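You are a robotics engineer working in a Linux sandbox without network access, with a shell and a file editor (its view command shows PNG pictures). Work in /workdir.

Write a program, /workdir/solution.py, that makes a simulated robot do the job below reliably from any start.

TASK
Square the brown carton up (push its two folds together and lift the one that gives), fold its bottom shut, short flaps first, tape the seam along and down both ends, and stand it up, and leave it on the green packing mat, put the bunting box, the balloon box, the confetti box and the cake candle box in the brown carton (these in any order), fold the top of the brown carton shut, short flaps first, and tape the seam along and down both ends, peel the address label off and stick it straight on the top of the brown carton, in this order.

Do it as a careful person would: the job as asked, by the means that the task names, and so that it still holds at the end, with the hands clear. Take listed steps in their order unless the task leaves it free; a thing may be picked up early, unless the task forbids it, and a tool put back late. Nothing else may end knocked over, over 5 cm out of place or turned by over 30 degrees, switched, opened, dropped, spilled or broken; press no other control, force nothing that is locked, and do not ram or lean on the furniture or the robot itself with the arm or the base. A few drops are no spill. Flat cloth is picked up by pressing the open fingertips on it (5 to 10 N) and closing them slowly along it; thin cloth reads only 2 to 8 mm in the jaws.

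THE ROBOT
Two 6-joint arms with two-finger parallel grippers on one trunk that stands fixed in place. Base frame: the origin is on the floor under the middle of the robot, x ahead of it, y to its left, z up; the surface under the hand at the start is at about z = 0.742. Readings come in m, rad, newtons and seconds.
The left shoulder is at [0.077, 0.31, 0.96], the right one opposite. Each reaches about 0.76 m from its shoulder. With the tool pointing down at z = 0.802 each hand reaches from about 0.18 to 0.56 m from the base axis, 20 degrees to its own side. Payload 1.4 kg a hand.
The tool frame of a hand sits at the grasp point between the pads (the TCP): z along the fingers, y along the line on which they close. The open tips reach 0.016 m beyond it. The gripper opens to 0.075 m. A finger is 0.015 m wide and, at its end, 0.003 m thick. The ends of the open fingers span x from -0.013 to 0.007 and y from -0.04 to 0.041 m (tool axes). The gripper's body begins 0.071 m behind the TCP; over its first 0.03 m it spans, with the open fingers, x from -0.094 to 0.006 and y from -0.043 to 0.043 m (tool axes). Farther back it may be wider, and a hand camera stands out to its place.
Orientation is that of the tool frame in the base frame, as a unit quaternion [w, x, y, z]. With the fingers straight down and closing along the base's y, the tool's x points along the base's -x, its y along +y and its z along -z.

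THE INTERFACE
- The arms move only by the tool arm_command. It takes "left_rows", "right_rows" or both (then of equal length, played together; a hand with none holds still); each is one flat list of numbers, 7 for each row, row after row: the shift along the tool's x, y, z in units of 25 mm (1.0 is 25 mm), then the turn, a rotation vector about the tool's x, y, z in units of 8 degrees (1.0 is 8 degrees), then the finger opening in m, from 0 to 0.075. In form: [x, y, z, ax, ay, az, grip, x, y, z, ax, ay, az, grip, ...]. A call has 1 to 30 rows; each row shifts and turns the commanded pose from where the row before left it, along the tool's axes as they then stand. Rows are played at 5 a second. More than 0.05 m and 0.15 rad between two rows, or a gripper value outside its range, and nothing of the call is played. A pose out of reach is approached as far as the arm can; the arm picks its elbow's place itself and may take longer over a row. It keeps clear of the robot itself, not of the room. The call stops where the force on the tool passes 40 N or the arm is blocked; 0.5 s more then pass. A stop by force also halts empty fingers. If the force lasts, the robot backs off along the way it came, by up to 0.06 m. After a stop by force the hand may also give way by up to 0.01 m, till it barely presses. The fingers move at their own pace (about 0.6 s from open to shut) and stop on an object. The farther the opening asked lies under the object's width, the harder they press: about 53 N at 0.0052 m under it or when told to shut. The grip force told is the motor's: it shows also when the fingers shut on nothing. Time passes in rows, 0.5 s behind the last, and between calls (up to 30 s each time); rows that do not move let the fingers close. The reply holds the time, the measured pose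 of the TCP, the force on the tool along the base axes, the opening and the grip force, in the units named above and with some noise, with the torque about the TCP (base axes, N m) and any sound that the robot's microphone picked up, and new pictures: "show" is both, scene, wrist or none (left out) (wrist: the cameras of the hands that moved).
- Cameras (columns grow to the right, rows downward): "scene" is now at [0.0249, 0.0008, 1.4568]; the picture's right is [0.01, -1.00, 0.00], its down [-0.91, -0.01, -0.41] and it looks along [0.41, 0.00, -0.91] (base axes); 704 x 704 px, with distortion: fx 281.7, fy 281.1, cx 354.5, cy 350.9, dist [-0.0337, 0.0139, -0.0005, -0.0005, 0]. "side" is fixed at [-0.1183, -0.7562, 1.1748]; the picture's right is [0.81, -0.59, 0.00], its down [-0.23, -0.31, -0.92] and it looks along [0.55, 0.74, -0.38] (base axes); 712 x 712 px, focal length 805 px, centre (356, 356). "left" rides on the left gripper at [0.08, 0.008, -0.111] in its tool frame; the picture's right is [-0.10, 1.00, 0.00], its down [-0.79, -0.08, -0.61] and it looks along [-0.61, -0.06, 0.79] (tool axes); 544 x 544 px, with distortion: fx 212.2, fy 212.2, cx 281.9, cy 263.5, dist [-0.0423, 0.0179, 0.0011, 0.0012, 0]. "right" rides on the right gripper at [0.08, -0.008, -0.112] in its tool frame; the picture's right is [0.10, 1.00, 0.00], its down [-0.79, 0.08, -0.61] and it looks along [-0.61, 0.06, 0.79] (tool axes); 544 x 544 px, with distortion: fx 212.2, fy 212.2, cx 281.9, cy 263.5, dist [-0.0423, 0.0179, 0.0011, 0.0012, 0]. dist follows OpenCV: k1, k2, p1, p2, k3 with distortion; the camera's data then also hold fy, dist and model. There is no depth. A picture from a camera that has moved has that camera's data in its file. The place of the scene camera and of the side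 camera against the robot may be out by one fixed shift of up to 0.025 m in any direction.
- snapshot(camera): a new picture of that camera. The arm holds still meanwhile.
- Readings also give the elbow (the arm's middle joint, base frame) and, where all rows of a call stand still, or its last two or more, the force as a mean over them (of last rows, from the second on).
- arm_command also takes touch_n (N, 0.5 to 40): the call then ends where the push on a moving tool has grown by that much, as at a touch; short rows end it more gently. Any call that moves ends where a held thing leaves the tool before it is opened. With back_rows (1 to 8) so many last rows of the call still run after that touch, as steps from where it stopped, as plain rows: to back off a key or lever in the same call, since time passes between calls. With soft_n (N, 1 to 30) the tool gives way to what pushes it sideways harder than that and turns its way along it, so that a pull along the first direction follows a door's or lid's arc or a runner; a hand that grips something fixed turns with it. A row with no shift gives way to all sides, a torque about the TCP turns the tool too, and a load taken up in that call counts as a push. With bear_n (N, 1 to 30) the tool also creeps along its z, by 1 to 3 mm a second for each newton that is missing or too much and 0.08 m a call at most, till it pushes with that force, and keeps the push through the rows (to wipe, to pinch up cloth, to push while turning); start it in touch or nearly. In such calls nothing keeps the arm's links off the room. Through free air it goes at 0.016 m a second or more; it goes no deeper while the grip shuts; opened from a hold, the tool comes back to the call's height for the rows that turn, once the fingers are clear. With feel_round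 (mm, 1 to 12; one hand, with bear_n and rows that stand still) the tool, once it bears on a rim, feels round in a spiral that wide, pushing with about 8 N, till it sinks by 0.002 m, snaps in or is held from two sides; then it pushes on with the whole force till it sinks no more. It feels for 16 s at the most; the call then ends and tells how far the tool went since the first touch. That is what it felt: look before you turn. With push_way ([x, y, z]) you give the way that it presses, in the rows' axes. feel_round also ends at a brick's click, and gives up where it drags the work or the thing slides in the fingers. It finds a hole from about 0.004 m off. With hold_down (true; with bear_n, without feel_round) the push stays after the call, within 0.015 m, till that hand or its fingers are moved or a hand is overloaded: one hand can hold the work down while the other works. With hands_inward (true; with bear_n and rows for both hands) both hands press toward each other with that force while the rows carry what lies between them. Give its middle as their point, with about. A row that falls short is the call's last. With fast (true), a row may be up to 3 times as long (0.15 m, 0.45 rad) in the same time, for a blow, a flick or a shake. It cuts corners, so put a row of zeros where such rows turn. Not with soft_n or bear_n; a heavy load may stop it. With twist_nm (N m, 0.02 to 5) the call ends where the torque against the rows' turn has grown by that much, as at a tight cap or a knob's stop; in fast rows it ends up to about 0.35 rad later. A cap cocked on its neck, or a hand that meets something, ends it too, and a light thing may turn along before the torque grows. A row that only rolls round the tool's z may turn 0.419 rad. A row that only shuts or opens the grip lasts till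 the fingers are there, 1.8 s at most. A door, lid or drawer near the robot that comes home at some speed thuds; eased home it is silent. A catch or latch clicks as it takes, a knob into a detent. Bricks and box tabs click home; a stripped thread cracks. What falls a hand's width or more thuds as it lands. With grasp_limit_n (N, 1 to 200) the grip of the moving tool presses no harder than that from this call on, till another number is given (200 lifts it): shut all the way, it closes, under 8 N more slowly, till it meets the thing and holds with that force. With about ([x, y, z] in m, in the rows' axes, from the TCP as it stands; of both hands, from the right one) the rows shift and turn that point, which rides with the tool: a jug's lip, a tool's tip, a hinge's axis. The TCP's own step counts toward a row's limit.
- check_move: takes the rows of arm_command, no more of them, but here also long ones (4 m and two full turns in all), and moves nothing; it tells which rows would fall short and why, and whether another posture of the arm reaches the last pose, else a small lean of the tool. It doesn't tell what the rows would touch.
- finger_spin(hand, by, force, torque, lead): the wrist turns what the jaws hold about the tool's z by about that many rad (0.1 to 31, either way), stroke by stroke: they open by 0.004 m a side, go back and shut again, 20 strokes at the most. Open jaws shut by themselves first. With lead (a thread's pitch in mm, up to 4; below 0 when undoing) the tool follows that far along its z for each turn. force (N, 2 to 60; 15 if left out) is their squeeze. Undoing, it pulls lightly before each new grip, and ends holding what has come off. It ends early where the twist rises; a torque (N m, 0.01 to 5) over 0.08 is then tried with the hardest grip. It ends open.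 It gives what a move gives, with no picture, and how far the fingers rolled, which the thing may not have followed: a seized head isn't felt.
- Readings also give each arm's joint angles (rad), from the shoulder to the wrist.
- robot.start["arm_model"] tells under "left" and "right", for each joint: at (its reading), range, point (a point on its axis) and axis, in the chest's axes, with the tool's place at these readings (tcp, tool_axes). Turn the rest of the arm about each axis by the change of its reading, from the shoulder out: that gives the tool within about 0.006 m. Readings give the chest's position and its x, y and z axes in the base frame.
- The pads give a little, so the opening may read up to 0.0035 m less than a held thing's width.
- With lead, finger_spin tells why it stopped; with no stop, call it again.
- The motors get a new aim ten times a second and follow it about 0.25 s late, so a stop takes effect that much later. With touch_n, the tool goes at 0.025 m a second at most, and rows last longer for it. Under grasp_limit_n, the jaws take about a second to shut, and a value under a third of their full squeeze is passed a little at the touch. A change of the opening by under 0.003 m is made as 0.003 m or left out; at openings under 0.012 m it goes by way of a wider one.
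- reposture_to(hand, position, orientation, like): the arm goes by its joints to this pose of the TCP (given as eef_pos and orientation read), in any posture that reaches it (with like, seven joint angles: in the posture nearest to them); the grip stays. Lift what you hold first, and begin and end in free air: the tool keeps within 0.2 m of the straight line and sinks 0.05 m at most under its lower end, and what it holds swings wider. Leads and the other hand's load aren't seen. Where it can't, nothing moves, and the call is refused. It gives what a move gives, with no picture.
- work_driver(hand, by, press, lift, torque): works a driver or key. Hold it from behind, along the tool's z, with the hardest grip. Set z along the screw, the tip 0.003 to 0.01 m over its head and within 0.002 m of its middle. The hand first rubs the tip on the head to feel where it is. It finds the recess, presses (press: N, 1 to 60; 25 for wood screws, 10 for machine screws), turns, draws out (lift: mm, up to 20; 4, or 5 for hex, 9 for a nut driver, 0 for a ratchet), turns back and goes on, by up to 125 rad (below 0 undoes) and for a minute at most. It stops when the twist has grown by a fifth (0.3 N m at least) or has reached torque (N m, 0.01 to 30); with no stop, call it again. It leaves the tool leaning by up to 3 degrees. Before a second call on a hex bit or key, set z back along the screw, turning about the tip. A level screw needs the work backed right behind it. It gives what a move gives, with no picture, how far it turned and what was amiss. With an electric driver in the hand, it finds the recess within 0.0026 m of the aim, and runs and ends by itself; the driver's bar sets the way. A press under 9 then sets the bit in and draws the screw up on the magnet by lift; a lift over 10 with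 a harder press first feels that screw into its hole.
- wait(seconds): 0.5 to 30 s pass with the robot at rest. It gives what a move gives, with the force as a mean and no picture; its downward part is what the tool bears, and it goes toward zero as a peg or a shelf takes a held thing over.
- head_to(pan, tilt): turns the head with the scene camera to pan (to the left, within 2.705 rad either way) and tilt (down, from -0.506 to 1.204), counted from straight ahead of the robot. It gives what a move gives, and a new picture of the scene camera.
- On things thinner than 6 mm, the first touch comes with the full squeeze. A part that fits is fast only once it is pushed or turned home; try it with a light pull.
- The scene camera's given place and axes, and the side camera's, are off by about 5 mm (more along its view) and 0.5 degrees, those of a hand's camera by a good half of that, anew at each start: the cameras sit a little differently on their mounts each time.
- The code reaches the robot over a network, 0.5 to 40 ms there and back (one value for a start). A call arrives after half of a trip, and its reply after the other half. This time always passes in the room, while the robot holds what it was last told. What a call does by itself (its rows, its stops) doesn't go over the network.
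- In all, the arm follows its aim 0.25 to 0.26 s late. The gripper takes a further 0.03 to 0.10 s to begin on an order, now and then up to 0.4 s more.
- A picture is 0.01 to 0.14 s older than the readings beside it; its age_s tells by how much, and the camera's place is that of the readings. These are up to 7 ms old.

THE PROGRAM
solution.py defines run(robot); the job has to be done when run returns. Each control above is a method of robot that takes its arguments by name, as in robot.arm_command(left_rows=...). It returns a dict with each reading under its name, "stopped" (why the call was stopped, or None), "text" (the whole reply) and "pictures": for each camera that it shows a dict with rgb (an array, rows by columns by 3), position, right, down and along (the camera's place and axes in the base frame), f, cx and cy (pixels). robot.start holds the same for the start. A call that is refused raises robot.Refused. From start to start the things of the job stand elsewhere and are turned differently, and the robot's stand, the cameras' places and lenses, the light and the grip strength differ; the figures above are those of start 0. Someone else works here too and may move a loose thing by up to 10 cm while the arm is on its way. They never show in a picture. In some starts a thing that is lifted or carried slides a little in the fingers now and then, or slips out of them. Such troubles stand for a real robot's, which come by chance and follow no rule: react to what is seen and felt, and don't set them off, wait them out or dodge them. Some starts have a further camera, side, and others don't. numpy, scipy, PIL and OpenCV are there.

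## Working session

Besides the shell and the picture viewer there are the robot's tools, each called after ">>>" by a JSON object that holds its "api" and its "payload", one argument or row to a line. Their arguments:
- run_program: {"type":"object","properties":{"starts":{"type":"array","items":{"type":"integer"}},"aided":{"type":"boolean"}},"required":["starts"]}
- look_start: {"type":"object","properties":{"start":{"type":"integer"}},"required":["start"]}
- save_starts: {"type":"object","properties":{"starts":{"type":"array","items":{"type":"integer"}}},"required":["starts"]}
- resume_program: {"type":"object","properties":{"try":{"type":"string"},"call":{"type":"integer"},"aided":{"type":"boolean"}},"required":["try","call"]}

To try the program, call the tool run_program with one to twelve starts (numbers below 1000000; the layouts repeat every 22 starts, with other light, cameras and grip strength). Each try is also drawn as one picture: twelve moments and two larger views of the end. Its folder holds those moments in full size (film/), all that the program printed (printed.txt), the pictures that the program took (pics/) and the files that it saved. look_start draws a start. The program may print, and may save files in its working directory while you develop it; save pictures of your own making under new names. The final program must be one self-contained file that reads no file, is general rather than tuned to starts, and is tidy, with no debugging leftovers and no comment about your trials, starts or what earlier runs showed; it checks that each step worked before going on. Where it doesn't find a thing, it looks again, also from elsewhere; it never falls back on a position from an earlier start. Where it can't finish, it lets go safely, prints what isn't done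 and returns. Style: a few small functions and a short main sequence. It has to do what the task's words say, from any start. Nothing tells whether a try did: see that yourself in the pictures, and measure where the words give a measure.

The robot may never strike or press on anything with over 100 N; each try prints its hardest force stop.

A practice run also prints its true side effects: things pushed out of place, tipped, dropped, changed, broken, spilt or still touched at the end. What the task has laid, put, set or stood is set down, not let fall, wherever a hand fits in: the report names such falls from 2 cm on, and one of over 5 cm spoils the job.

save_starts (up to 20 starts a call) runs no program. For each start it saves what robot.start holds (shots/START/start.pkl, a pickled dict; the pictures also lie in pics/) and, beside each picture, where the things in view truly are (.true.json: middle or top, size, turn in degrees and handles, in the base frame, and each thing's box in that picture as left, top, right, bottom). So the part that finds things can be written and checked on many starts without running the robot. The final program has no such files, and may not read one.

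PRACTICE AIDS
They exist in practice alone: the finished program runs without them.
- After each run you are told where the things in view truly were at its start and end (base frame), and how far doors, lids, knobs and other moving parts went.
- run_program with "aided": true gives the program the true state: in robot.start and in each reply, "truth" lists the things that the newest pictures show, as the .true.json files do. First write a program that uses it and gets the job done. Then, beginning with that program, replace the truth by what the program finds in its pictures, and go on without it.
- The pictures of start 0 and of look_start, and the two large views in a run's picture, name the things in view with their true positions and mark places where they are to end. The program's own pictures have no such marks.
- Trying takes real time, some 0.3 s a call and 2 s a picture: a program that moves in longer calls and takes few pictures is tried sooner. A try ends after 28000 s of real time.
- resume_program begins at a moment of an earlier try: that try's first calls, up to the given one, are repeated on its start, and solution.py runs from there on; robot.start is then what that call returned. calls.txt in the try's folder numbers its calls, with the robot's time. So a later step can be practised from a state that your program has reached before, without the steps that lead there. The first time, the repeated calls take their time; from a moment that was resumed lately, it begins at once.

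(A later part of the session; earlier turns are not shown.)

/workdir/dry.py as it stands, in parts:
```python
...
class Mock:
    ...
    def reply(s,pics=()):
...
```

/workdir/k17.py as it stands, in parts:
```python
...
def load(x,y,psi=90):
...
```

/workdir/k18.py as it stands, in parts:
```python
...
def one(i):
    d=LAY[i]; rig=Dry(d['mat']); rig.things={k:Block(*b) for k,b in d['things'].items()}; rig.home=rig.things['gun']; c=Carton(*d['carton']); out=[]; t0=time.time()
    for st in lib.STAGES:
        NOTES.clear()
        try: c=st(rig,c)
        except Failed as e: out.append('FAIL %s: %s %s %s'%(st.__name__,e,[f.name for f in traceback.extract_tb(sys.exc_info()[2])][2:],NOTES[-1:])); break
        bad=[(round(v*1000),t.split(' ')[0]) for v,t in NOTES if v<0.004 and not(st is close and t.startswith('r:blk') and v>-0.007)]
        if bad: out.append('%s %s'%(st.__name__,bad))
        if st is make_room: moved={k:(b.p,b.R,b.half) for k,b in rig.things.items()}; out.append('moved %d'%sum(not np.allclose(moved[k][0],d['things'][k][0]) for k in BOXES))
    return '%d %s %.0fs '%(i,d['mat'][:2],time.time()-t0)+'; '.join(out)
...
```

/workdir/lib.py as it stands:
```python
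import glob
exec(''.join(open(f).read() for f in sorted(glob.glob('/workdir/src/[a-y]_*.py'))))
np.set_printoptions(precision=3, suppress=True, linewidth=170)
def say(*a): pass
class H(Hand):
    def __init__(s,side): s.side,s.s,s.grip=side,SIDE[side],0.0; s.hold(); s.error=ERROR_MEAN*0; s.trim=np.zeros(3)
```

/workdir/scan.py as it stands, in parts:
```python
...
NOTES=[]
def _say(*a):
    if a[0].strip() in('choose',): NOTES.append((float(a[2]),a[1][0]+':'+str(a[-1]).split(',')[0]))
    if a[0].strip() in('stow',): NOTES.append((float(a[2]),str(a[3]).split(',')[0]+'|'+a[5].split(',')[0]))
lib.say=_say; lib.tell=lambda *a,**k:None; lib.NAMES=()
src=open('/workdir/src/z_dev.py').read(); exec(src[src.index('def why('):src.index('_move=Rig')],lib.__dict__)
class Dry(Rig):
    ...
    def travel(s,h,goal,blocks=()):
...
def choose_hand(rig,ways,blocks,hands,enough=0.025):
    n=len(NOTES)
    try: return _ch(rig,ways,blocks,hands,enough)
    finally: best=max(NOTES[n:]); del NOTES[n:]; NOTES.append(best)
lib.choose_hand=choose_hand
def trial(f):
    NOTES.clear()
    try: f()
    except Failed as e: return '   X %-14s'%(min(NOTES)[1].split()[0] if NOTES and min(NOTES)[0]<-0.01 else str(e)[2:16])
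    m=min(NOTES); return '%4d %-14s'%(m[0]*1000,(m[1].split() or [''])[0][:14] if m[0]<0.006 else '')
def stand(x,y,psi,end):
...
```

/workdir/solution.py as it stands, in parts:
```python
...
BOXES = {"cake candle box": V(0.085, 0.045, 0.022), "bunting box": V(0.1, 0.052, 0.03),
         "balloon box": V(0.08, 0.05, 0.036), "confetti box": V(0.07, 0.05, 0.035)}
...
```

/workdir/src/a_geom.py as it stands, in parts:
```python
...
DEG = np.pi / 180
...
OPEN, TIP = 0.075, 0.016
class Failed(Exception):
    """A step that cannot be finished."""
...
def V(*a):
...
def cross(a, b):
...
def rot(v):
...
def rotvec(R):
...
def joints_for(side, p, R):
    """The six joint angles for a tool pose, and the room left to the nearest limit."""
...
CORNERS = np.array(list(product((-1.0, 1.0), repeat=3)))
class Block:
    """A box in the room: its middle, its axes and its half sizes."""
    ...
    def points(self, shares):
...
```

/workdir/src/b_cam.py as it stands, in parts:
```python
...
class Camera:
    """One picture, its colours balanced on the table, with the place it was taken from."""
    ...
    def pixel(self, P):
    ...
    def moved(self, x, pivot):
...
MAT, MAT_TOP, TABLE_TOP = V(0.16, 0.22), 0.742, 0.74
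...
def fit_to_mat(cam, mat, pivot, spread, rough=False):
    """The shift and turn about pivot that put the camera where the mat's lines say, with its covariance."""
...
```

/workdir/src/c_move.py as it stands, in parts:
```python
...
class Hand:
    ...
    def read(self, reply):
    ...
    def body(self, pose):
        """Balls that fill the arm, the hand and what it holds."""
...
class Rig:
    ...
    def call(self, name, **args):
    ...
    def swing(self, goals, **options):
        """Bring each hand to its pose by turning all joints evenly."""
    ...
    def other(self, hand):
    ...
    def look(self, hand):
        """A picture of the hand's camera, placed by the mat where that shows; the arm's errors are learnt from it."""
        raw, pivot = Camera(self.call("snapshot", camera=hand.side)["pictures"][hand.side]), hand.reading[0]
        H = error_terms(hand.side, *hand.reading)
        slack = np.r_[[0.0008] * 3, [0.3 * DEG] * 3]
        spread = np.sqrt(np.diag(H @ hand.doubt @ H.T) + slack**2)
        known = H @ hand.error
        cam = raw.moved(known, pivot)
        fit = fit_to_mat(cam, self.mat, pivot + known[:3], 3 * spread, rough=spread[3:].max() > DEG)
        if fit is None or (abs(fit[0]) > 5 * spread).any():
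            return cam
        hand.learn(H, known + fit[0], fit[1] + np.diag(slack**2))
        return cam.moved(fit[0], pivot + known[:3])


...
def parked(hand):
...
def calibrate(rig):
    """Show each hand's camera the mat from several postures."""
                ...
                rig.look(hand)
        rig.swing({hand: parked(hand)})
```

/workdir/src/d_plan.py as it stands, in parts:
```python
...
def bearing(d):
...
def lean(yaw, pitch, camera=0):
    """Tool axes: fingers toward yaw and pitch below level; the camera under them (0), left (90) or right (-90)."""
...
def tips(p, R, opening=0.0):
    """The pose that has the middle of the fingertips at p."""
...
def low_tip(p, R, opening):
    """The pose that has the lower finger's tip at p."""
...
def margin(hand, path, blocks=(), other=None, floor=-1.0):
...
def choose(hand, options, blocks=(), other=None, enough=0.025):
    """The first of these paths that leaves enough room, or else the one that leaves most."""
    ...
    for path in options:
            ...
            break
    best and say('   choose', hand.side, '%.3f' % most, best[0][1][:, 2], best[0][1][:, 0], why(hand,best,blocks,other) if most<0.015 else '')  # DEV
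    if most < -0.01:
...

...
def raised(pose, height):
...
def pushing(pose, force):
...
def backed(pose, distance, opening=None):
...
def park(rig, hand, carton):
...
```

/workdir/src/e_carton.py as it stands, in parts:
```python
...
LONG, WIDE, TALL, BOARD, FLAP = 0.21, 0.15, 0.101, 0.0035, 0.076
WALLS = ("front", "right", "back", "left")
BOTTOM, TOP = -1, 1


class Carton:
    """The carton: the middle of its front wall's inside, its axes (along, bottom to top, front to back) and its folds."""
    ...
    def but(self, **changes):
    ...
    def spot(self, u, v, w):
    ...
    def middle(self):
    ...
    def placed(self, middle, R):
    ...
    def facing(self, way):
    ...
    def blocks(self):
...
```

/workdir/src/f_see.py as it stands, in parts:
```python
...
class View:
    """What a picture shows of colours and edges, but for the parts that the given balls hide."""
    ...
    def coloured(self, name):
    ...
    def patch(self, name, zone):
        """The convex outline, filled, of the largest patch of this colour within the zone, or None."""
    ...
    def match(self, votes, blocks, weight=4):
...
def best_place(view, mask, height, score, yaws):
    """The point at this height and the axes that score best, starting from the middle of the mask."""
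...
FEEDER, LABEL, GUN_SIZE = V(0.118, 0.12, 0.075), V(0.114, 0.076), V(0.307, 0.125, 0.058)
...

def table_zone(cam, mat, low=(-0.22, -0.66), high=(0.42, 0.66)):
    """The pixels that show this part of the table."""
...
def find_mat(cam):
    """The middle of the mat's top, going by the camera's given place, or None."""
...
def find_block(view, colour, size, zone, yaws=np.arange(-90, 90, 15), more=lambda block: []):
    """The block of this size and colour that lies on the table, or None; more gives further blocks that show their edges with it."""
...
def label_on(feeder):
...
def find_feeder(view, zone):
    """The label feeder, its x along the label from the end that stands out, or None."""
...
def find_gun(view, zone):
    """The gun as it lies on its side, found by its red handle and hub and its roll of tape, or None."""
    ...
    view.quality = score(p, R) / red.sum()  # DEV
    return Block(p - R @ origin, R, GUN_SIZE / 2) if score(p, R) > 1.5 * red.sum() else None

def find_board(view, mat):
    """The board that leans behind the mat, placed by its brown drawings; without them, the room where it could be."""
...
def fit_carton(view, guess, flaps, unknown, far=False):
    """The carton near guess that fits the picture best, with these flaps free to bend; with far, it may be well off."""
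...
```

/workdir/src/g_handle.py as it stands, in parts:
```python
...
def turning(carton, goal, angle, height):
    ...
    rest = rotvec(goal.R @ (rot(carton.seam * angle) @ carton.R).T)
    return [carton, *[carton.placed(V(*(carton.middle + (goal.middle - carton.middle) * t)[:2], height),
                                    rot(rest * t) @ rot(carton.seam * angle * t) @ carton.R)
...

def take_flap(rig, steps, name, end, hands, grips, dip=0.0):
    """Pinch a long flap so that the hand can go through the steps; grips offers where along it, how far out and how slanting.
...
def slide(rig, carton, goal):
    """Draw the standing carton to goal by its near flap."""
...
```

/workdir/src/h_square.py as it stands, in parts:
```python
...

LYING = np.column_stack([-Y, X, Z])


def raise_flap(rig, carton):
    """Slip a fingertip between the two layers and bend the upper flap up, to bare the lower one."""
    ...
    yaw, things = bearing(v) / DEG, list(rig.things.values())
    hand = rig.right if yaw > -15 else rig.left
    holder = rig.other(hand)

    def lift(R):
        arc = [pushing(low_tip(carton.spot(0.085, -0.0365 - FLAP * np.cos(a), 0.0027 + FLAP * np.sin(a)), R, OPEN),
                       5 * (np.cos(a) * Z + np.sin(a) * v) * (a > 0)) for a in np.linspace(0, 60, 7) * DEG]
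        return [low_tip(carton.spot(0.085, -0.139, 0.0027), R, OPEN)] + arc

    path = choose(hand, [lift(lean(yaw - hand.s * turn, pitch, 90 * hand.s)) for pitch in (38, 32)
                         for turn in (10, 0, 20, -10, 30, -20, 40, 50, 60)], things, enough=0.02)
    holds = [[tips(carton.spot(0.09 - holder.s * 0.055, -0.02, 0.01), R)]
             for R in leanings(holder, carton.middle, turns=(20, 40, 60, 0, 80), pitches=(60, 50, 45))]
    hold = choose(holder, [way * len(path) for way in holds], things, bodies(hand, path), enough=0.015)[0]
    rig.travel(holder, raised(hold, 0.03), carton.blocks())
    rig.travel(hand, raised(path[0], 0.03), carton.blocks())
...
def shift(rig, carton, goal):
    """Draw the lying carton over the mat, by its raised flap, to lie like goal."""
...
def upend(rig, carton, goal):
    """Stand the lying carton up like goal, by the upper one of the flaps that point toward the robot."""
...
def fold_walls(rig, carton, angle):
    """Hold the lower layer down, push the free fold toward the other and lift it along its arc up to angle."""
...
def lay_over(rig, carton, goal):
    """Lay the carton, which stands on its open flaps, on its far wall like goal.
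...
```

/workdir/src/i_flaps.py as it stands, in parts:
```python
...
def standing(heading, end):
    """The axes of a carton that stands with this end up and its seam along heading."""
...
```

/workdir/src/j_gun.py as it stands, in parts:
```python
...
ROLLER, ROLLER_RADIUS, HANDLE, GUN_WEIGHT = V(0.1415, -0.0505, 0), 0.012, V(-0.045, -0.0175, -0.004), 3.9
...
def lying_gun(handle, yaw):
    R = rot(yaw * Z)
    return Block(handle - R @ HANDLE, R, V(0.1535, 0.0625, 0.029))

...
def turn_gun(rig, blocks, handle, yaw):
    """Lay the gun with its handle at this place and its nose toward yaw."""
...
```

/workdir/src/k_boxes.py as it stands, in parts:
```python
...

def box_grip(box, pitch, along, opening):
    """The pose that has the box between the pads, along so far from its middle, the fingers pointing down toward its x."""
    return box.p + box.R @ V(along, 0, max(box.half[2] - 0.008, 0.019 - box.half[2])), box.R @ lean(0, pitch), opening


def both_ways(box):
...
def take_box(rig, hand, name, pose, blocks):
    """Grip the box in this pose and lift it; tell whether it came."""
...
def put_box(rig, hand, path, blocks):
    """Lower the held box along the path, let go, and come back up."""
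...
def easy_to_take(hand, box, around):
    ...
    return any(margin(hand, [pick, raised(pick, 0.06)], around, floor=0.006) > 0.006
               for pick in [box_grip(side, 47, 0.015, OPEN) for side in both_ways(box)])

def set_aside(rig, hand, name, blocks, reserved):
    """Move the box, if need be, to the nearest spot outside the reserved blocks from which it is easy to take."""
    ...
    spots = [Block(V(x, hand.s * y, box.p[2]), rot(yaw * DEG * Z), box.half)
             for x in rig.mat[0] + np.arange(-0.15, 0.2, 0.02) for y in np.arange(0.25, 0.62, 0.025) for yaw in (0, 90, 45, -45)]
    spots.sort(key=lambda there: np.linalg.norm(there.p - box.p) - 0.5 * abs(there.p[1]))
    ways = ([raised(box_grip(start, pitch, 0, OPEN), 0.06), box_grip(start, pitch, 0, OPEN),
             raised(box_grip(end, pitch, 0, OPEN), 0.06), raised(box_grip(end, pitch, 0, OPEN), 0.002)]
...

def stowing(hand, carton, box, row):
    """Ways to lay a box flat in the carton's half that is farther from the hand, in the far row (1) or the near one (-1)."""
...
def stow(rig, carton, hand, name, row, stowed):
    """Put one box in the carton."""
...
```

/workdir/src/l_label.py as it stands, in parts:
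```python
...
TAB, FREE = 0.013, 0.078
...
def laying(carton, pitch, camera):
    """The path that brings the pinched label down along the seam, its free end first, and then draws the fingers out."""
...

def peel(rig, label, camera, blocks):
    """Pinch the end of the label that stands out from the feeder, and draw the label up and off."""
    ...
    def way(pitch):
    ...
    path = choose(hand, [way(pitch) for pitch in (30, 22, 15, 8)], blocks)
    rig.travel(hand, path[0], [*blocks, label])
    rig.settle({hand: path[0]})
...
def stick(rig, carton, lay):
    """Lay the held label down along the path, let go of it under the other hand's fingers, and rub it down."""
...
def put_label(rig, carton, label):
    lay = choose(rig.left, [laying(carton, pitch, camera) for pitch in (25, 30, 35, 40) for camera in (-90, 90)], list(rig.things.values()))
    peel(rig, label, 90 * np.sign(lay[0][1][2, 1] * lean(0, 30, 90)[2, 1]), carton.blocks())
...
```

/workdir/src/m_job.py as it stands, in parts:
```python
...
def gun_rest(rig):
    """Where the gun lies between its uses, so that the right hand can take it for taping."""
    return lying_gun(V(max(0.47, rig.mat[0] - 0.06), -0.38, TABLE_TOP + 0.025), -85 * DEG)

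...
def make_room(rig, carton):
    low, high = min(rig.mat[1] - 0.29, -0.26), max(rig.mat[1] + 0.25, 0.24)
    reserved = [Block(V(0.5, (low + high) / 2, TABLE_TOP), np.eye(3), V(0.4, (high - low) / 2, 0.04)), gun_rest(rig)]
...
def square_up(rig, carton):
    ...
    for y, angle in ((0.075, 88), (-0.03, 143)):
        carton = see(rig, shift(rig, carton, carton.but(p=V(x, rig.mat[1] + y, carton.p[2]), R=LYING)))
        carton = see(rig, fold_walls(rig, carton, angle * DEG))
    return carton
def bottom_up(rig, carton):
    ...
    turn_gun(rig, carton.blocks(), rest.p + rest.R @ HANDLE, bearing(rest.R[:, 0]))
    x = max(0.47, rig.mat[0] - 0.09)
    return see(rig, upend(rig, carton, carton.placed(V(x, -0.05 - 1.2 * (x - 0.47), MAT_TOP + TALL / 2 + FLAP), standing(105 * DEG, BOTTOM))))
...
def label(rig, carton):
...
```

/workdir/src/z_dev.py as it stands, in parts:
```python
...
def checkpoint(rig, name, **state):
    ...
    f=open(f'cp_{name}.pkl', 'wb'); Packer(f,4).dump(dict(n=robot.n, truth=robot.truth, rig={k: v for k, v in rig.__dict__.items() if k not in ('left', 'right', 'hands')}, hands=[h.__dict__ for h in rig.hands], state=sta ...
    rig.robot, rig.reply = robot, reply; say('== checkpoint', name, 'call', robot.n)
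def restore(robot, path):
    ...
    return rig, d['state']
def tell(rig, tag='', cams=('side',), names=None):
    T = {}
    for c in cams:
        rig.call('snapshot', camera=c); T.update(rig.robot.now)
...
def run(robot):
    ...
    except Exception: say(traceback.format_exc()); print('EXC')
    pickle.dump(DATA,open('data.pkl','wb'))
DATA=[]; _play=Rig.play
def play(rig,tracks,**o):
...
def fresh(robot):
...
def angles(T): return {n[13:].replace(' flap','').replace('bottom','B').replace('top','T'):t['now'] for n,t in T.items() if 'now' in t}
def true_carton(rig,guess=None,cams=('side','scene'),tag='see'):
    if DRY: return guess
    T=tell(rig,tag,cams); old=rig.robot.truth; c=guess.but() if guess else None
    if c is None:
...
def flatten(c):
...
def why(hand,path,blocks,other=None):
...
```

```bash
cd /workdir; cat > ed.py <<'E'
def sub(f,a,b,n=1):
    f='/workdir/src/'+f if '/' not in f else f
    s=open(f).read(); assert a in s,(f,a); open(f,'w').write(s.replace(a,b) if n==0 else s.replace(a,b,n))
def between(f,a,b,new):
    "replace from the start of a up to the start of b"
    f='/workdir/src/'+f if '/' not in f else f
    s=open(f).read(); i=s.index(a); j=s.index(b,i) if b else len(s); open(f,'w').write(s[:i]+new+s[j:])
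E
python3 - <<'E'
import sys; sys.path.insert(0,'/workdir')
from ed import *
sub('f_see.py','''def table_zone(''','''class Gun(Block):
    """The tape gun on its side: x from the handle to the nose, y toward the roll."""

    def __init__(self, p, R):
        super().__init__(p, R, GUN_SIZE / 2)
        self.parts = [Block(p + R @ middle, R, half) for middle, half in (
            ((-0.088, -0.0175, 0), (0.066, 0.02, 0.022)), ((0.036, 0.01, 0), (0.054, 0.054, 0.029)), ((0.11, -0.035, 0), (0.045, 0.028, 0.029)))]

    def clearance(self, balls):
        return min(part.clearance(balls) for part in self.parts)


def table_zone(''')
sub('f_see.py','return Block(p - R @ origin, R, GUN_SIZE / 2) if','return Gun(p - R @ origin, R) if')
sub('j_gun.py','return Block(handle - R @ HANDLE, R, V(0.1535, 0.0625, 0.029))','return Gun(handle - R @ HANDLE, R)')
sub('m_job.py','V(max(0.47, rig.mat[0] - 0.06), -0.38','V(np.clip(rig.mat[0] - 0.025, 0.47, 0.53), -0.38')
sub('m_job.py','min(rig.mat[1] - 0.29, -0.26)','min(rig.mat[1] - 0.31, -0.26)')
sub('k_boxes.py','''def box_grip(box, pitch, along, opening):
    """The pose that has the box between the pads, along so far from its middle, the fingers pointing down toward its x."""
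    return box.p + box.R @ V(along, 0, max(box.half[2] - 0.008, 0.019 - box.half[2])), box.R @ lean(0, pitch), opening
''','''def box_grip(box, pitch, along, opening, roll=0):
    """The pose that has the box between the pads, along so far from its middle, the fingers pointing down toward its x."""
    height = max(box.half[2] - 0.008, 0.019 - box.half[2] + 0.4 * opening * abs(np.sin(roll * DEG)))
    return box.p + box.R @ V(along, 0, height), box.R @ rot(roll * DEG * X) @ lean(0, pitch), opening
''')
sub('k_boxes.py','box_grip(side, 47,','box_grip(side, 50,')
between('k_boxes.py','    ways = ([raised(box_grip(start','def stowing','''    picks = [(start, pitch, box_grip(start, pitch, 0, OPEN, roll))
             for roll in (0, 12, -12, 22, -22) for pitch in (85, 65, 45) for start in both_ways(box)]
    picks = [pick for pick in picks if margin(hand, [raised(pick[2], 0.06), pick[2]], others + blocks) > 0.004][:3]
    ways = ([raised(pick, 0.06), pick, *[raised(box_grip(end, pitch, 0, OPEN), height) for height in (0.06, 0.002)]]
            for there in filter(free, spots) for _, pitch, pick in picks for end in both_ways(there))
    path = choose(hand, ways, others + blocks, enough=0.004)
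    take_box(rig, hand, name, path[1], blocks)
    put_box(rig, hand, path[2:], blocks)
    rig.things[name] = Block(V(*path[3][0][:2], box.p[2]), rot(bearing(cross(path[3][1][:, 1], Z)) * Z), box.half)


''')
sub('k_boxes.py','picks = [(start, pitch, box_grip','picks = [(pitch, box_grip')
sub('k_boxes.py','[pick for pick in picks if margin(hand, [raised(pick[2], 0.06), pick[2]], others','[(pitch, pick) for pitch, pick in picks if margin(hand, [raised(pick, 0.06), pick], others')
sub('k_boxes.py','for _, pitch, pick in picks','for pitch, pick in picks')
between('h_square.py','    hand = rig.right if yaw > -15','    holds = ','''
    def lift(R):
        arc = [pushing(low_tip(carton.spot(0.085, -0.0365 - FLAP * np.cos(a), 0.0027 + FLAP * np.sin(a)), R, OPEN),
                       5 * (np.cos(a) * Z + np.sin(a) * v) * (a > 0)) for a in np.linspace(0, 60, 7) * DEG]
        return [low_tip(carton.spot(0.085, -0.139, 0.0027), R, OPEN)] + arc

    hand = rig.right if yaw > -15 else rig.left
    holder = rig.other(hand)
    path = choose(hand, [lift(lean(yaw - hand.s * turn, pitch, camera * hand.s)) for camera in (90, -90) for pitch in (38, 32)
                         for turn in (10, 0, 20, -10, 30, -20, 40, 50, 60)], things, enough=0.02)
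''')
between('l_label.py','def peel(','    rig.travel(hand, path[0], [*blocks, label])','''def peeling(label, pitch, camera):
    """The path that pinches the end of the label that stands out from the feeder, and draws the label up and off."""
    onward = label.R[:, 0]
    tab = label.p - onward * (LABEL[0] / 2 - TAB)
    pinch = tips(tab, lean(bearing(onward) / DEG, pitch, camera), 0.03)
    step = onward * (1 - np.cos((pitch + 10) * DEG)) + Z * np.sin((pitch + 10) * DEG)
    return [backed(pinch, 0.04), pinch, tips(tab + 0.1 * step, pinch[1]), tips(tab + 0.1 * step + 0.08 * Z, pinch[1])]


def peel(rig, label, path, blocks):
    hand = rig.left
''')
between('l_label.py','    lay = choose(rig.left',None,'''    left, things = rig.left, [thing for name, thing in rig.things.items() if name != "feeder"]
    ways = [(choose(left, [peeling(label, pitch, camera) for pitch in (30, 22, 15, 8)], things + carton.blocks(), least=-9),
             choose(left, [laying(carton, pitch, camera) for pitch in (25, 30, 35, 40)], list(rig.things.values()), least=-9)) for camera in (-90, 90)]
    path = choose(left, [take[:2] + lay[:1] + take[2:] + lay for take, lay in ways], things + carton.blocks()[:0])
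    peel(rig, label, path[:2] + path[3:5], carton.blocks())
    return stick(rig, carton, path[5:])
''')
between('l_label.py','    left, things = rig.left',None,'''    things = [thing for name, thing in rig.things.items() if name != "feeder"]
    around = things + [Block(block.p - 0.002 * Z, block.R, block.half) for block in carton.blocks()]
    path = choose(rig.left, [peeling(label, first, camera) + laying(carton, second, camera)
                             for first in (30, 22, 15, 8) for second in (25, 30, 35, 40) for camera in (-90, 90)], around, enough=0.0)
    peel(rig, label, path[:4], carton.blocks())
    return stick(rig, carton, path[4:])
''')
between('l_label.py','    things = [thing for name',None,'''    hand, things, ways = rig.left, list(rig.things.values()), []
    around = [thing for name, thing in rig.things.items() if name != "feeder"] + carton.blocks()
    for camera in (-90, 90):
        with contextlib.suppress(Failed):
            take = choose(hand, [peeling(label, pitch, camera) for pitch in (30, 22, 15, 8)], around, enough=0.015)
            lay = choose(hand, [laying(carton, pitch, camera) for pitch in (25, 30, 35, 40)], things, enough=0.015)
            ways.append((min(margin(hand, take, around), margin(hand, lay, things), 0.015) - 0.01 * take[0][1][2, 2], take, lay))
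    if not ways:
        raise Failed("the label can't be reached")
    _, take, lay = max(ways, key=lambda way: way[0])
    peel(rig, label, take, carton.blocks())
    return stick(rig, carton, lay)
''')
sub('/workdir/k18.py',"rig.things={k:Block(*b) for","rig.things={k:Block(*b) if k!='gun' else lib.Gun(*b[:2]) for")
sub('/workdir/k18.py',"if v<0.004 and","if v<0.004 and st is not label and")
E
time python3 k18.py
```

```text
0 [ 0.435 -0.05 ] 3s moved 2
1 [0.485 0.   ] 3s moved 3
2 [0.485 0.   ] 3s moved 2
3 [0.435 0.1  ] 3s moved 2
4 [0.585 0.1  ] 1s moved 4; FAIL bottom_up: neither hand has room ['upend', 'take_flap', 'choose_hand', 'choose_hand'] [(-1.119, 'l:reach@10 -1.119')]
5 [0.435 0.   ] 3s moved 2
6 [ 0.485 -0.05 ] 3s moved 3; square_up [(-2, 'r:plinth/ball29@0'), (-4, 'r:plinth/ball32@0')]
7 [0.435 0.05 ] 3s moved 2
8 [0.535 0.05 ] 3s moved 3; fill [(3, 'blk14/ball3@4')]
9 [ 0.535 -0.05 ] 3s moved 3; fill [(3, 'blk14/ball3@4')]
10 [ 0.535 -0.05 ] 3s moved 3; fill [(3, 'blk14/ball3@4')]
11 [0.535 0.05 ] 3s moved 1; fill [(3, 'blk14/ball3@4')]
12 [0.485 0.1  ] 3s moved 2
13 [0.485 0.1  ] 3s moved 3
14 [0.485 0.05 ] 3s moved 2
15 [0.485 0.05 ] 3s moved 4; bottom_up [(3, 'r:blk3/ball3@7')]
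16 [ 0.485 -0.1  ] 1s FAIL make_room: there is no room for the right hand ['set_aside', 'choose'] [(0.024, 'r:')]
17 [0.485 0.1  ] 3s moved 3
18 [0.435 0.   ] 0s moved 1; FAIL square_up: neither hand has room ['shift', 'take_flap', 'choose_hand', 'choose_hand'] [(-1.22, 'r:J6@8 -1.220')]
19 [ 0.435 -0.05 ] 3s moved 2
20 [0.485 0.   ] 3s moved 1; fill [(2, 'blk14/ball3@4')]
21 [0.485 0.05 ] 3s moved 1
real	0m29.136s
user	0m55.207s
sys	0m0.165s
```

```bash
cd /workdir; python3 - <<'E'
import sys; sys.path.insert(0,'/workdir')
from ed import *
sub('k_boxes.py','np.arange(0.25, 0.62, 0.025)','np.arange(0.25, 0.71, 0.025)')
sub('m_job.py','x = max(0.47, rig.mat[0] - 0.09)','x = np.clip(rig.mat[0] - 0.1, 0.47, 0.48)')
sub('m_job.py','''        carton = see(rig, shift(rig, carton, carton.but(p=V(x, rig.mat[1] + y, carton.p[2]), R=LYING)))
''','''        goal = carton.but(p=V(x, rig.mat[1] + y, carton.p[2]), R=LYING)
        turn = rotvec(LYING @ carton.R.T)
        if np.linalg.norm(turn) > 55 * DEG:
            carton = see(rig, shift(rig, carton, goal.placed(goal.middle, rot(turn / 2) @ carton.R)))
        carton = see(rig, shift(rig, carton, goal))
''')
E
time python3 k18.py -r
```

```text
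0 [ 0.435 -0.05 ] 23s moved 2
1 [0.485 0.   ] 24s moved 3
2 [0.485 0.   ] 23s moved 2
3 [0.435 0.1  ] 22s moved 2
4 [0.585 0.1  ] 5s moved 4; FAIL bottom_up: neither hand has room ['upend', 'take_flap', 'choose_hand', 'choose_hand'] [(-1.007, 'l:reach@10 -1.007')]
5 [0.435 0.   ] 24s moved 2
6 [ 0.485 -0.05 ] 24s moved 3; square_up [(-2, 'r:plinth/ball29@0'), (-4, 'r:plinth/ball32@0')]
7 [0.435 0.05 ] 23s moved 2
8 [0.535 0.05 ] 23s moved 3; fill [(3, 'blk14/ball3@4')]
9 [ 0.535 -0.05 ] 24s moved 3; fill [(3, 'blk14/ball3@4')]
10 [ 0.535 -0.05 ] 24s moved 3; fill [(3, 'blk14/ball3@4')]
11 [0.535 0.05 ] 22s moved 1; fill [(3, 'blk14/ball3@4')]
12 [0.485 0.1  ] 21s moved 2
13 [0.485 0.1  ] 23s moved 3
14 [0.485 0.05 ] 21s moved 2
15 [0.485 0.05 ] 23s moved 4; bottom_up [(3, 'r:blk3/ball3@7')]
16 [ 0.485 -0.1  ] 4s moved 3; FAIL bottom_up: there is no room for the right hand ['turn_gun', 'take_gun', 'choose'] [(-0.017, 'r:blk7/ball32@6 -0.017')]
17 [0.485 0.1  ] 22s moved 3
18 [0.435 0.   ] 23s moved 1
19 [ 0.435 -0.05 ] 23s moved 2
20 [0.485 0.   ] 24s moved 1; fill [(2, 'blk14/ball3@4')]
21 [0.485 0.05 ] 22s moved 1
real	3m56.812s
user	7m45.608s
sys	0m0.104s
```

```bash
cd /workdir; python3 - <<'E'
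import sys; sys.path.insert(0,'/workdir')
from ed import *
between('g_handle.py','    return [carton, *[carton.placed','def take_flap','''    last = min(height, goal.middle[2] + 0.025)
    return [carton, *[carton.placed(V(*(carton.middle + (goal.middle - carton.middle) * t)[:2], np.interp(t, (0.7, 1), (height, last))),
                                    rot(rest * t) @ rot(carton.seam * angle * t) @ carton.R)
                      for t in np.linspace(0, 1, int(abs(angle) / 0.39) + 4)], goal]


''')
sub('m_job.py','0.47, 0.53), -0.38,','0.47, 0.53), min(-0.38, rig.mat[1] - 0.33),')
E
python3 k18.py 4 16 0 6 19 9
```

```text
4 [0.585 0.1  ] 3s moved 4; bottom_up [(3, 'r:blk4/ball5@7')]; fill [(3, 'blk14/ball3@4')]; FAIL label: the label can't be reached ['put_label'] [(-1.074, 'l:J6@9 -1.074')]
16 [ 0.485 -0.1  ] 3s moved 3
0 [ 0.435 -0.05 ] 3s moved 2
6 [ 0.485 -0.05 ] 3s moved 3; square_up [(-2, 'r:plinth/ball29@0'), (-4, 'r:plinth/ball32@0')]
19 [ 0.435 -0.05 ] 3s moved 2
9 [ 0.535 -0.05 ] 3s moved 3; fill [(3, 'blk14/ball3@4')]
```

```bash
cd /workdir; cat > k19.py <<'E'
from scan import *
import pickle
LAY=pickle.load(open('LAY.pkl','rb')); h=H('left')
for i in (4,10,0,9,15):
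    f=Block(*LAY[i]['things']['feeder']); l=label_on(f); print(i,l.p,bearing(l.R[:,0])/DEG)
    for cam in (-90,90):
        print('  ',cam,[(p,[round(joints_for('left',*q[:2])[1],2) for q in peeling(l,p,cam)]) for p in (30,15,8)])
c=stand(0.495,-0.024,105,TOP)
for cam in (-90,90):
    print('  ',cam,[(p,lib.why(h,laying(c,p,cam),[])) for p in (25,30,35,40)])
E
python3 k19.py | sed 's/np.float64//g'
```

```text
4 [0.779 0.402 0.815] -40.075874194491504
   -90 [(30, [(-0.51), (-0.6), (-0.7), (-0.81)]), (15, [(-0.31), (-0.42), (-0.42), (-0.45)]), (8, [(-0.26), (-0.38), (-0.36), (-0.33)])]
   90 [(30, [(-0.3), (-0.23), (-0.19), (-0.19)]), (15, [(-0.03), (0.04), (0.05), (0.05)]), (8, [(0.18), (0.23), (0.23), (0.23)])]
10 [0.737 0.249 0.815] 33.9815848256718
   -90 [(30, [(-0.08), (-0.03), (-0.0), (-0.0)]), (15, [(0.15), (0.19), (0.19), (0.19)]), (8, [(0.3), (0.32), (0.32), (0.32)])]
   90 [(30, [(0.23), (0.1), (-0.03), (-0.16)]), (15, [(0.43), (0.26), (0.25), (0.23)]), (8, [(0.44), (0.27), (0.29), (0.33)])]
0 [0.647 0.211 0.815] 36.650165063735045
   -90 [(30, [(-0.32), (-0.23), (-0.18), (-0.18)]), (15, [(-0.06), (0.03), (0.05), (0.05)]), (8, [(0.16), (0.22), (0.23), (0.23)])]
   90 [(30, [(0.56), (0.49), (0.39), (0.24)]), (15, [(0.38), (0.44), (0.45), (0.45)]), (8, [(0.31), (0.38), (0.39), (0.39)])]
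9 [0.674 0.291 0.815] 26.992301220332042
   -90 [(30, [(0.11), (0.15), (0.17), (0.17)]), (15, [(0.27), (0.3), (0.3), (0.3)]), (8, [(0.14), (0.22), (0.3), (0.38)])]
   90 [(30, [(0.85), (0.89), (0.74), (0.6)]), (15, [(0.67), (0.71), (0.74), (0.74)]), (8, [(0.39), (0.46), (0.53), (0.63)])]
15 [0.699 0.32  0.815] 21.010757554398804
   -90 [(30, [(0.27), (0.28), (0.29), (0.29)]), (15, [(0.36), (0.38), (0.38), (0.38)]), (8, [(0.13), (0.24), (0.32), (0.43)])]
   90 [(30, [(0.82), (0.8), (0.75), (0.61)]), (15, [(0.56), (0.63), (0.65), (0.65)]), (8, [(0.31), (0.41), (0.48), (0.58)])]
   -90 [(25, ''), (30, ''), (35, ''), (40, '')]
   90 [(25, 'J6@9 -1.075'), (30, 'J6@9 -1.131'), (35, 'J6@9 -1.172'), (40, 'J6@9 -1.201')]
```

```bash
cd /workdir; python3 - <<'E'
import sys; sys.path.insert(0,'/workdir')
from ed import *
sub('l_label.py','for pitch in (25, 30, 35, 40)]','for pitch in (25, 30, 20, 16)]')
sub('l_label.py','''    peel(rig, label, take''','''    say('   label', '%.3f' % _, np.arcsin([-take[0][1][2, 2], -lay[0][1][2, 2]]) / DEG, take[0][1][:, 0], why(hand, take, around), '|', why(hand, lay, things))  # DEV
    peel(rig, label, take''')
sub('/workdir/scan.py',"    if a[0].strip() in('stow',)","    if a[0].strip()=='label': print(*a)\n    if a[0].strip() in('stow',)")
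E
python3 k18.py | cut -c1-170
```

```text
0 [ 0.435 -0.05 ] 3s moved 2
1 [0.485 0.   ] 3s moved 3
2 [0.485 0.   ] 3s moved 2
3 [0.435 0.1  ] 3s moved 2
4 [0.585 0.1  ] 3s moved 4; bottom_up [(3, 'r:blk4/ball5@7')]; fill [(3, 'blk14/ball3@4')]
5 [0.435 0.   ] 3s moved 2
6 [ 0.485 -0.05 ] 3s moved 3; square_up [(-2, 'r:plinth/ball29@0'), (-4, 'r:plinth/ball32@0')]
7 [0.435 0.05 ] 3s moved 2
8 [0.535 0.05 ] 3s moved 3; fill [(3, 'blk14/ball3@4')]
9 [ 0.535 -0.05 ] 3s moved 3; fill [(3, 'blk14/ball3@4')]
10 [ 0.535 -0.05 ] 3s moved 3; fill [(3, 'blk14/ball3@4')]
11 [0.535 0.05 ] 3s moved 1; fill [(3, 'blk14/ball3@4')]
12 [0.485 0.1  ] 3s moved 2
13 [0.485 0.1  ] 3s moved 3
14 [0.485 0.05 ] 3s moved 2
15 [0.485 0.05 ] 3s moved 4; bottom_up [(3, 'r:blk3/ball3@7')]
16 [ 0.485 -0.1  ] 3s moved 3
17 [0.485 0.1  ] 3s moved 3
18 [0.435 0.   ] 3s moved 1
19 [ 0.435 -0.05 ] 3s moved 2
20 [0.485 0.   ] 3s moved 1; fill [(2, 'blk14/ball3@4')]
21 [0.485 0.05 ] 3s moved 1
   label 0.020 [30. 16.] [-0.597  0.802 -0.   ] blk2/ball21@0 0.015, blk7/ball21@0 0.016, blk5/ball18@0 0.016 | J6@9 0.024
   label 0.020 [30. 25.] [ 0.235 -0.972 -0.   ]  | 
   label 0.020 [30. 25.] [ 0.075 -0.997 -0.   ]  | 
   label 0.020 [30. 25.] [-0.165 -0.986 -0.   ]  | 
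   label 0.020 [30. 25.] [ 0.454 -0.891 -0.   ] J6@0 0.017 | 
   label 0.020 [30. 25.] [-0.548 -0.837 -0.   ]  | 
   label 0.020 [30. 25.] [-0.052 -0.999 -0.   ]  | 
   label 0.020 [30. 25.] [-0.494 -0.869 -0.   ]  | 
   label 0.020 [30. 25.] [ 0.039 -0.999 -0.   ]  | 
   label 0.020 [30. 25.] [-0.072 -0.997 -0.   ]  | 
   label 0.020 [30. 25.] [ 0.035 -0.999 -0.   ]  | 
   label 0.020 [30. 25.] [ 0.007 -1.    -0.   ]  | 
   label 0.020 [30. 16.] [-0.533  0.846  0.   ]  | J6@9 0.024
   label 0.013 [ 8. 16.] [ 0.644  0.765 -0.   ] J6@0 0.028 | J6@9 0.011
   label 0.020 [30. 25.] [-0.147 -0.989 -0.   ]  | 
   label 0.020 [30. 25.] [ 0.055 -0.998 -0.   ]  | 
   label 0.018 [15. 25.] [ 0.559 -0.829 -0.   ] J6@0 0.022 | 
   label 0.020 [30. 25.] [-0.027 -1.    -0.   ]  | 
   label 0.020 [30. 25.] [ 0.359 -0.934 -0.   ]  | 
   label 0.020 [30. 25.] [-0.188 -0.982 -0.   ]  | 
   label 0.020 [30. 25.] [-0.338 -0.941 -0.   ]  | 
   label 0.020 [30. 25.] [-0.577 -0.817 -0.   ]  | 
```

```bash
cd /workdir; df -h . | tail -1; du -sh runs; cat > src/f_watch.py <<'E'


# ---------------------------------------------------------------- keeping an eye on the table

def head_view(rig):
    cam = Camera(rig.call("snapshot", camera="scene")["pictures"]["scene"])
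    return View(cam.moved(rig.head_error, cam.p), np.vstack([hand.body(hand.pose) for hand in rig.hands]))


def find_thing(view, mat, name):
    if name == "feeder":
        return find_feeder(view, table_zone(view.cam, mat, (-0.15, 0), (0.42, 0.66)))
    zone = table_zone(view.cam, mat)
    return find_gun(view, zone) if name == "gun" else find_block(view, name, BOXES[name], zone)


def find_flat_carton(view, mat):
    flat, votes = Carton(V(0, 0, MAT_TOP + BOARD), LYING), view.votes(view.coloured("carton"))
    mask = view.patch("carton", table_zone(view.cam, mat, (-0.3, -0.3), (0.25, 0.3)))
    if mask is None:
        return None
    return flat.placed(*best_place(view, mask, flat.middle[2], lambda p, R: view.match(votes, flat.placed(p, R).blocks()), np.arange(-150, 30, 10)))


def survey(rig):
    """Find the mat, measure the hands and the head against it, and find the things; return the carton."""
    rig.swing({hand: parked(hand) for hand in rig.hands})
    for pan, tilt in ((0, 1.15), (0, 0.95), (0.3, 1.1), (-0.3, 1.1)):
        cam = Camera(rig.call("head_to", pan=pan, tilt=tilt)["pictures"]["scene"])
        if rig.mat is None:
            rig.mat = find_mat(cam)
            if rig.mat is None:
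                continue
            calibrate(rig)
        fit = fit_to_mat(cam, rig.mat, cam.p, np.r_[[0.02] * 3, [0.012] * 3], rough=True)
        if fit is None:
            continue
        rig.head_error = fit[0]
        view = head_view(rig)
        found = {name: find_thing(view, rig.mat, name) for name in [*BOXES, "gun", "feeder"] if name not in rig.things}
        rig.things.update({name: thing for name, thing in found.items() if thing}, board=find_board(view, rig.mat))
        carton = find_flat_carton(view, rig.mat)
        if carton and all(found.values()):
            outline = np.zeros(view.bare.shape, np.uint8)
            cv2.fillConvexPoly(outline, cv2.convexHull(view.cam.pixel(np.vstack([b.points(CORNERS) for b in carton.blocks()])).astype(np.int32)), 1)
            others = view.coloured("carton") & (cv2.dilate(outline, np.ones((7, 7))) == 0)
            rig.also_brown, rig.home = cv2.dilate(others.astype(np.uint8), np.ones((3, 3))) > 0, rig.things["gun"]
            return carton
    raise Failed("not all things were found")


def see(rig, guess):
    """The carton as it is now."""
    view = head_view(rig)
    return fit_carton(view, guess, loose_flaps(guess), rig.also_brown)


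def loose_flaps(carton):
    if abs(carton.R[2, 1]) > 0.5:
        return [(wall, carton.upper) for wall in WALLS if carton.flaps[wall, carton.upper] < 85 * DEG]
    return [(carton.facing(Z), TOP if carton.rigid else BOTTOM)]
E
python3 - <<'E'
import sys; sys.path.insert(0,'/workdir')
from ed import *
sub('c_move.py','''        rig.swing({hand: parked(hand)})
''','''        rig.swing({hand: parked(hand)})
    common = np.mean([hand.error[10:12] for hand in rig.hands], 0)
    rig.mat[:2] -= common
    for hand in rig.hands:
        hand.error[10:12] -= common
''')
sub('h_square.py','''LYING = np.column_stack([-Y, X, Z])


''','')
sub('e_carton.py','BOTTOM, TOP = -1, 1\n','BOTTOM, TOP = -1, 1\nLYING = np.column_stack([-Y, X, Z])\n')
E
cat > src/m_job.py <<'E'


# ---------------------------------------------------------------- the job

def gun_rest(rig):
    """Where the gun lies between its uses, so that the right hand can take it for taping."""
    return lying_gun(V(np.clip(rig.mat[0] - 0.025, 0.47, 0.53), min(-0.38, rig.mat[1] - 0.33), TABLE_TOP + 0.025), -85 * DEG)


def by_side(rig):
    """The boxes, with the hand that takes each and its row in the carton."""
    names = sorted(BOXES, key=lambda name: -rig.things[name].p[1])
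    return [(name, hand, row) for hand, pair in zip(rig.hands, (names[:2], names[2:]))
            for name, row in zip(sorted(pair, key=list(BOXES).index), (1, -1))]


def make_room(rig, carton):
    low, high = min(rig.mat[1] - 0.31, -0.26), max(rig.mat[1] + 0.25, 0.24)
    reserved = [Block(V(0.5, (low + high) / 2, TABLE_TOP), np.eye(3), V(0.4, (high - low) / 2, 0.04)), gun_rest(rig)]
    for name, hand, _ in sorted(by_side(rig), key=lambda box: -abs(rig.things[box[0]].p[1])):
        set_aside(rig, hand, name, carton.blocks(), reserved)
    for hand in rig.hands:
        park(rig, hand, carton)
    return carton


def fold_at(rig, carton, y, angle):
    goal = carton.but(p=V(np.clip(rig.mat[0] - 0.04, 0.48, 0.52), rig.mat[1] + y, carton.p[2]), R=LYING)
    turn = rotvec(LYING @ carton.R.T)
    if np.linalg.norm(turn) > 55 * DEG:
        carton = see(rig, shift(rig, carton, goal.placed(goal.middle, rot(turn / 2) @ carton.R)))
    return fold_walls(rig, see(rig, shift(rig, carton, goal)), angle * DEG)


def first_fold(rig, carton):
    return fold_at(rig, carton, 0.075, 88)


def second_fold(rig, carton):
    return fold_at(rig, carton, -0.03, 143)


def ready_gun(rig, carton):
    rest = gun_rest(rig)
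    turn_gun(rig, carton.blocks(), rest.p + rest.R @ HANDLE, bearing(rest.R[:, 0]))
    return carton


def bottom_up(rig, carton):
    x = np.clip(rig.mat[0] - 0.1, 0.47, 0.48)
    return upend(rig, carton, carton.placed(V(x, -0.05 - 1.2 * (x - 0.47), MAT_TOP + TALL / 2 + FLAP), standing(105 * DEG, BOTTOM)))


def on_side(rig, carton):
    return lay_over(rig, carton, carton.placed(V(*carton.middle[:2] + (0.04, 0.03), MAT_TOP + WIDE / 2 + BOARD), rot(Y * np.pi / 2) @ standing(90 * DEG, BOTTOM)))


def stand_up(rig, carton):
    x = np.clip(rig.mat[0] - 0.07, 0.445, 0.475)
    return upend(rig, carton, carton.placed(V(x, 0, MAT_TOP + (TALL + BOARD) / 2), rot(Y * np.pi) @ standing(90 * DEG, BOTTOM)))


def fill(rig, carton):
    stowed = []
    for name, hand, row in by_side(rig):
        park(rig, rig.other(hand), carton)
        stowed.append(stow(rig, carton, hand, name, row, stowed))
        park(rig, hand, carton)
        carton = see(rig, carton)
    return carton


def to_closing(rig, carton):
    x = np.clip(rig.mat[0] - 0.052, 0.46, 0.495)
    y = np.clip(rig.mat[1] - 0.092, -0.05, 0.008 - 1.3 * max(x - 0.47, 0))
    return slide(rig, carton, carton.placed(V(x, y, carton.middle[2]), rot((105 * DEG - bearing(carton.seam)) * Z) @ carton.R))


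def label(rig, carton):
    park(rig, rig.right, carton)
    return put_label(rig, carton, label_on(rig.things["feeder"]))


def tidy(rig, carton):
    turn_gun(rig, carton.blocks(), rig.home.p + rig.home.R @ HANDLE, bearing(rig.home.R[:, 0]))
    for hand in rig.hands:
        park(rig, hand, carton)
    return carton


CLOSING = [fold_right, fold_left, tuck, fold_long, tape]
STAGES = [make_room, raise_flap, first_fold, second_fold, ready_gun, bottom_up, *CLOSING, on_side, stand_up, fill, to_closing, *CLOSING, label, tidy]
E
cat > e40.py <<'E'
RESUME=None; UNTIL=99; VISION=False
SEES=[]; _see=see
def errs(a,b):
    k=loose_flaps(b)
    return 'd %s yaw %.1f skew %.1f flaps %s'%(((a.middle-b.middle)*1000).round(1),rotvec(a.R@b.R.T)[2]/DEG,(a.skew-b.skew)/DEG,[round((a.flaps[f]-b.flaps[f])/DEG) for f in k])
def see(rig,guess):
    view=head_view(rig); shot=dict(rig.reply['pictures']['scene']); T=dict(rig.robot.now)
    fit=fit_carton(view,guess,loose_flaps(guess),rig.also_brown)
    if 'truth' not in rig.robot.start and not rig.robot.truth: return fit
    true=flatten(true_carton(rig,guess,('side',) if rig.side else (),rig.stage,T)); raw=true; true=true.but(p=true.p+rig.off)
    shot['rgb']=cv2.imencode('.png',shot['rgb'])[1]
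    SEES.append(dict(stage=rig.stage,shot=shot,err=rig.head_error,balls=np.vstack([h.body(h.pose) for h in rig.hands]),guess=vars(guess),true=vars(true),brown=np.packbits(rig.also_brown),mat=rig.mat))
    pickle.dump(SEES,open('sees.pkl','wb'))
    say('     guess',errs(guess,true),'| fit',errs(fit,true))
    return fit if VISION else true
def experiment(robot):
    if RESUME:
        rig,st=restore(robot,RESUME); c,k0=st['c'],st['k']
    else:
        rig=fresh(robot); rig.side='side' in robot.start['pictures']; c=survey(rig); k0=0; T=rig.robot.truth; rig.off=np.zeros(3)
        if T:
            rig.off=(rig.mat-T['green packing mat']['top'])*(1,1,0); say('frame off',rig.off,'side',rig.side)
            say('carton',(c.p-rig.off-T['brown carton']['centre'])[:2]*1000,bearing(c.R[:,0])/DEG-T['brown carton']['yaw'],[((rig.things[n].p-rig.off-T[n]['centre'])[:2]*1000).round() for n in BOXES if n in T])
    for k,stage in list(enumerate(STAGES))[k0:UNTIL]:
        checkpoint(rig,'%02d'%k,c=c,k=k); rig.stage='%d_%s'%(k,stage.__name__)
        c=see(rig,stage(rig,c))
    checkpoint(rig,'end',c=c,k=k+1)
E
python3 - <<'E'
import sys; sys.path.insert(0,'/workdir')
from ed import *
sub('z_dev.py',"def tell(rig, tag='', cams=('side',), names=None):\n    T = {}\n","TELL=False\ndef tell(rig, tag='', cams=None, names=None, T=None):\n    if cams is None and not TELL: return\n    T = dict(T or {})\n    if cams is None: cams=('side',) if rig.side else ('scene',)\n")
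sub('z_dev.py',"tag='see'):","tag='see',T=None):")
sub('z_dev.py',"T=tell(rig,tag,cams); old","T=tell(rig,tag,cams,None,T); old")
sub('z_dev.py',"    pickle.dump(DATA,open('data.pkl','wb'))\n","")
sub('z_dev.py',"say('== checkpoint', name, 'call', robot.n)","say('== cp', name, 'call', robot.n)")
sub('d_plan.py',"best and say(","best and most<0.004 and say(")
sub('/workdir/scan.py',"    m=min(NOTES);","    m=min(NOTES+[(0.01,'')]);")
sub('/workdir/scan.py',"finally: best=max(NOTES[n:]); del NOTES[n:]; NOTES.append(best)","finally: del NOTES[n:]")
E
./build.sh e40.py
```

```text
/dev/vda        252G  2.6G   79G   4% /
946M	runs
```

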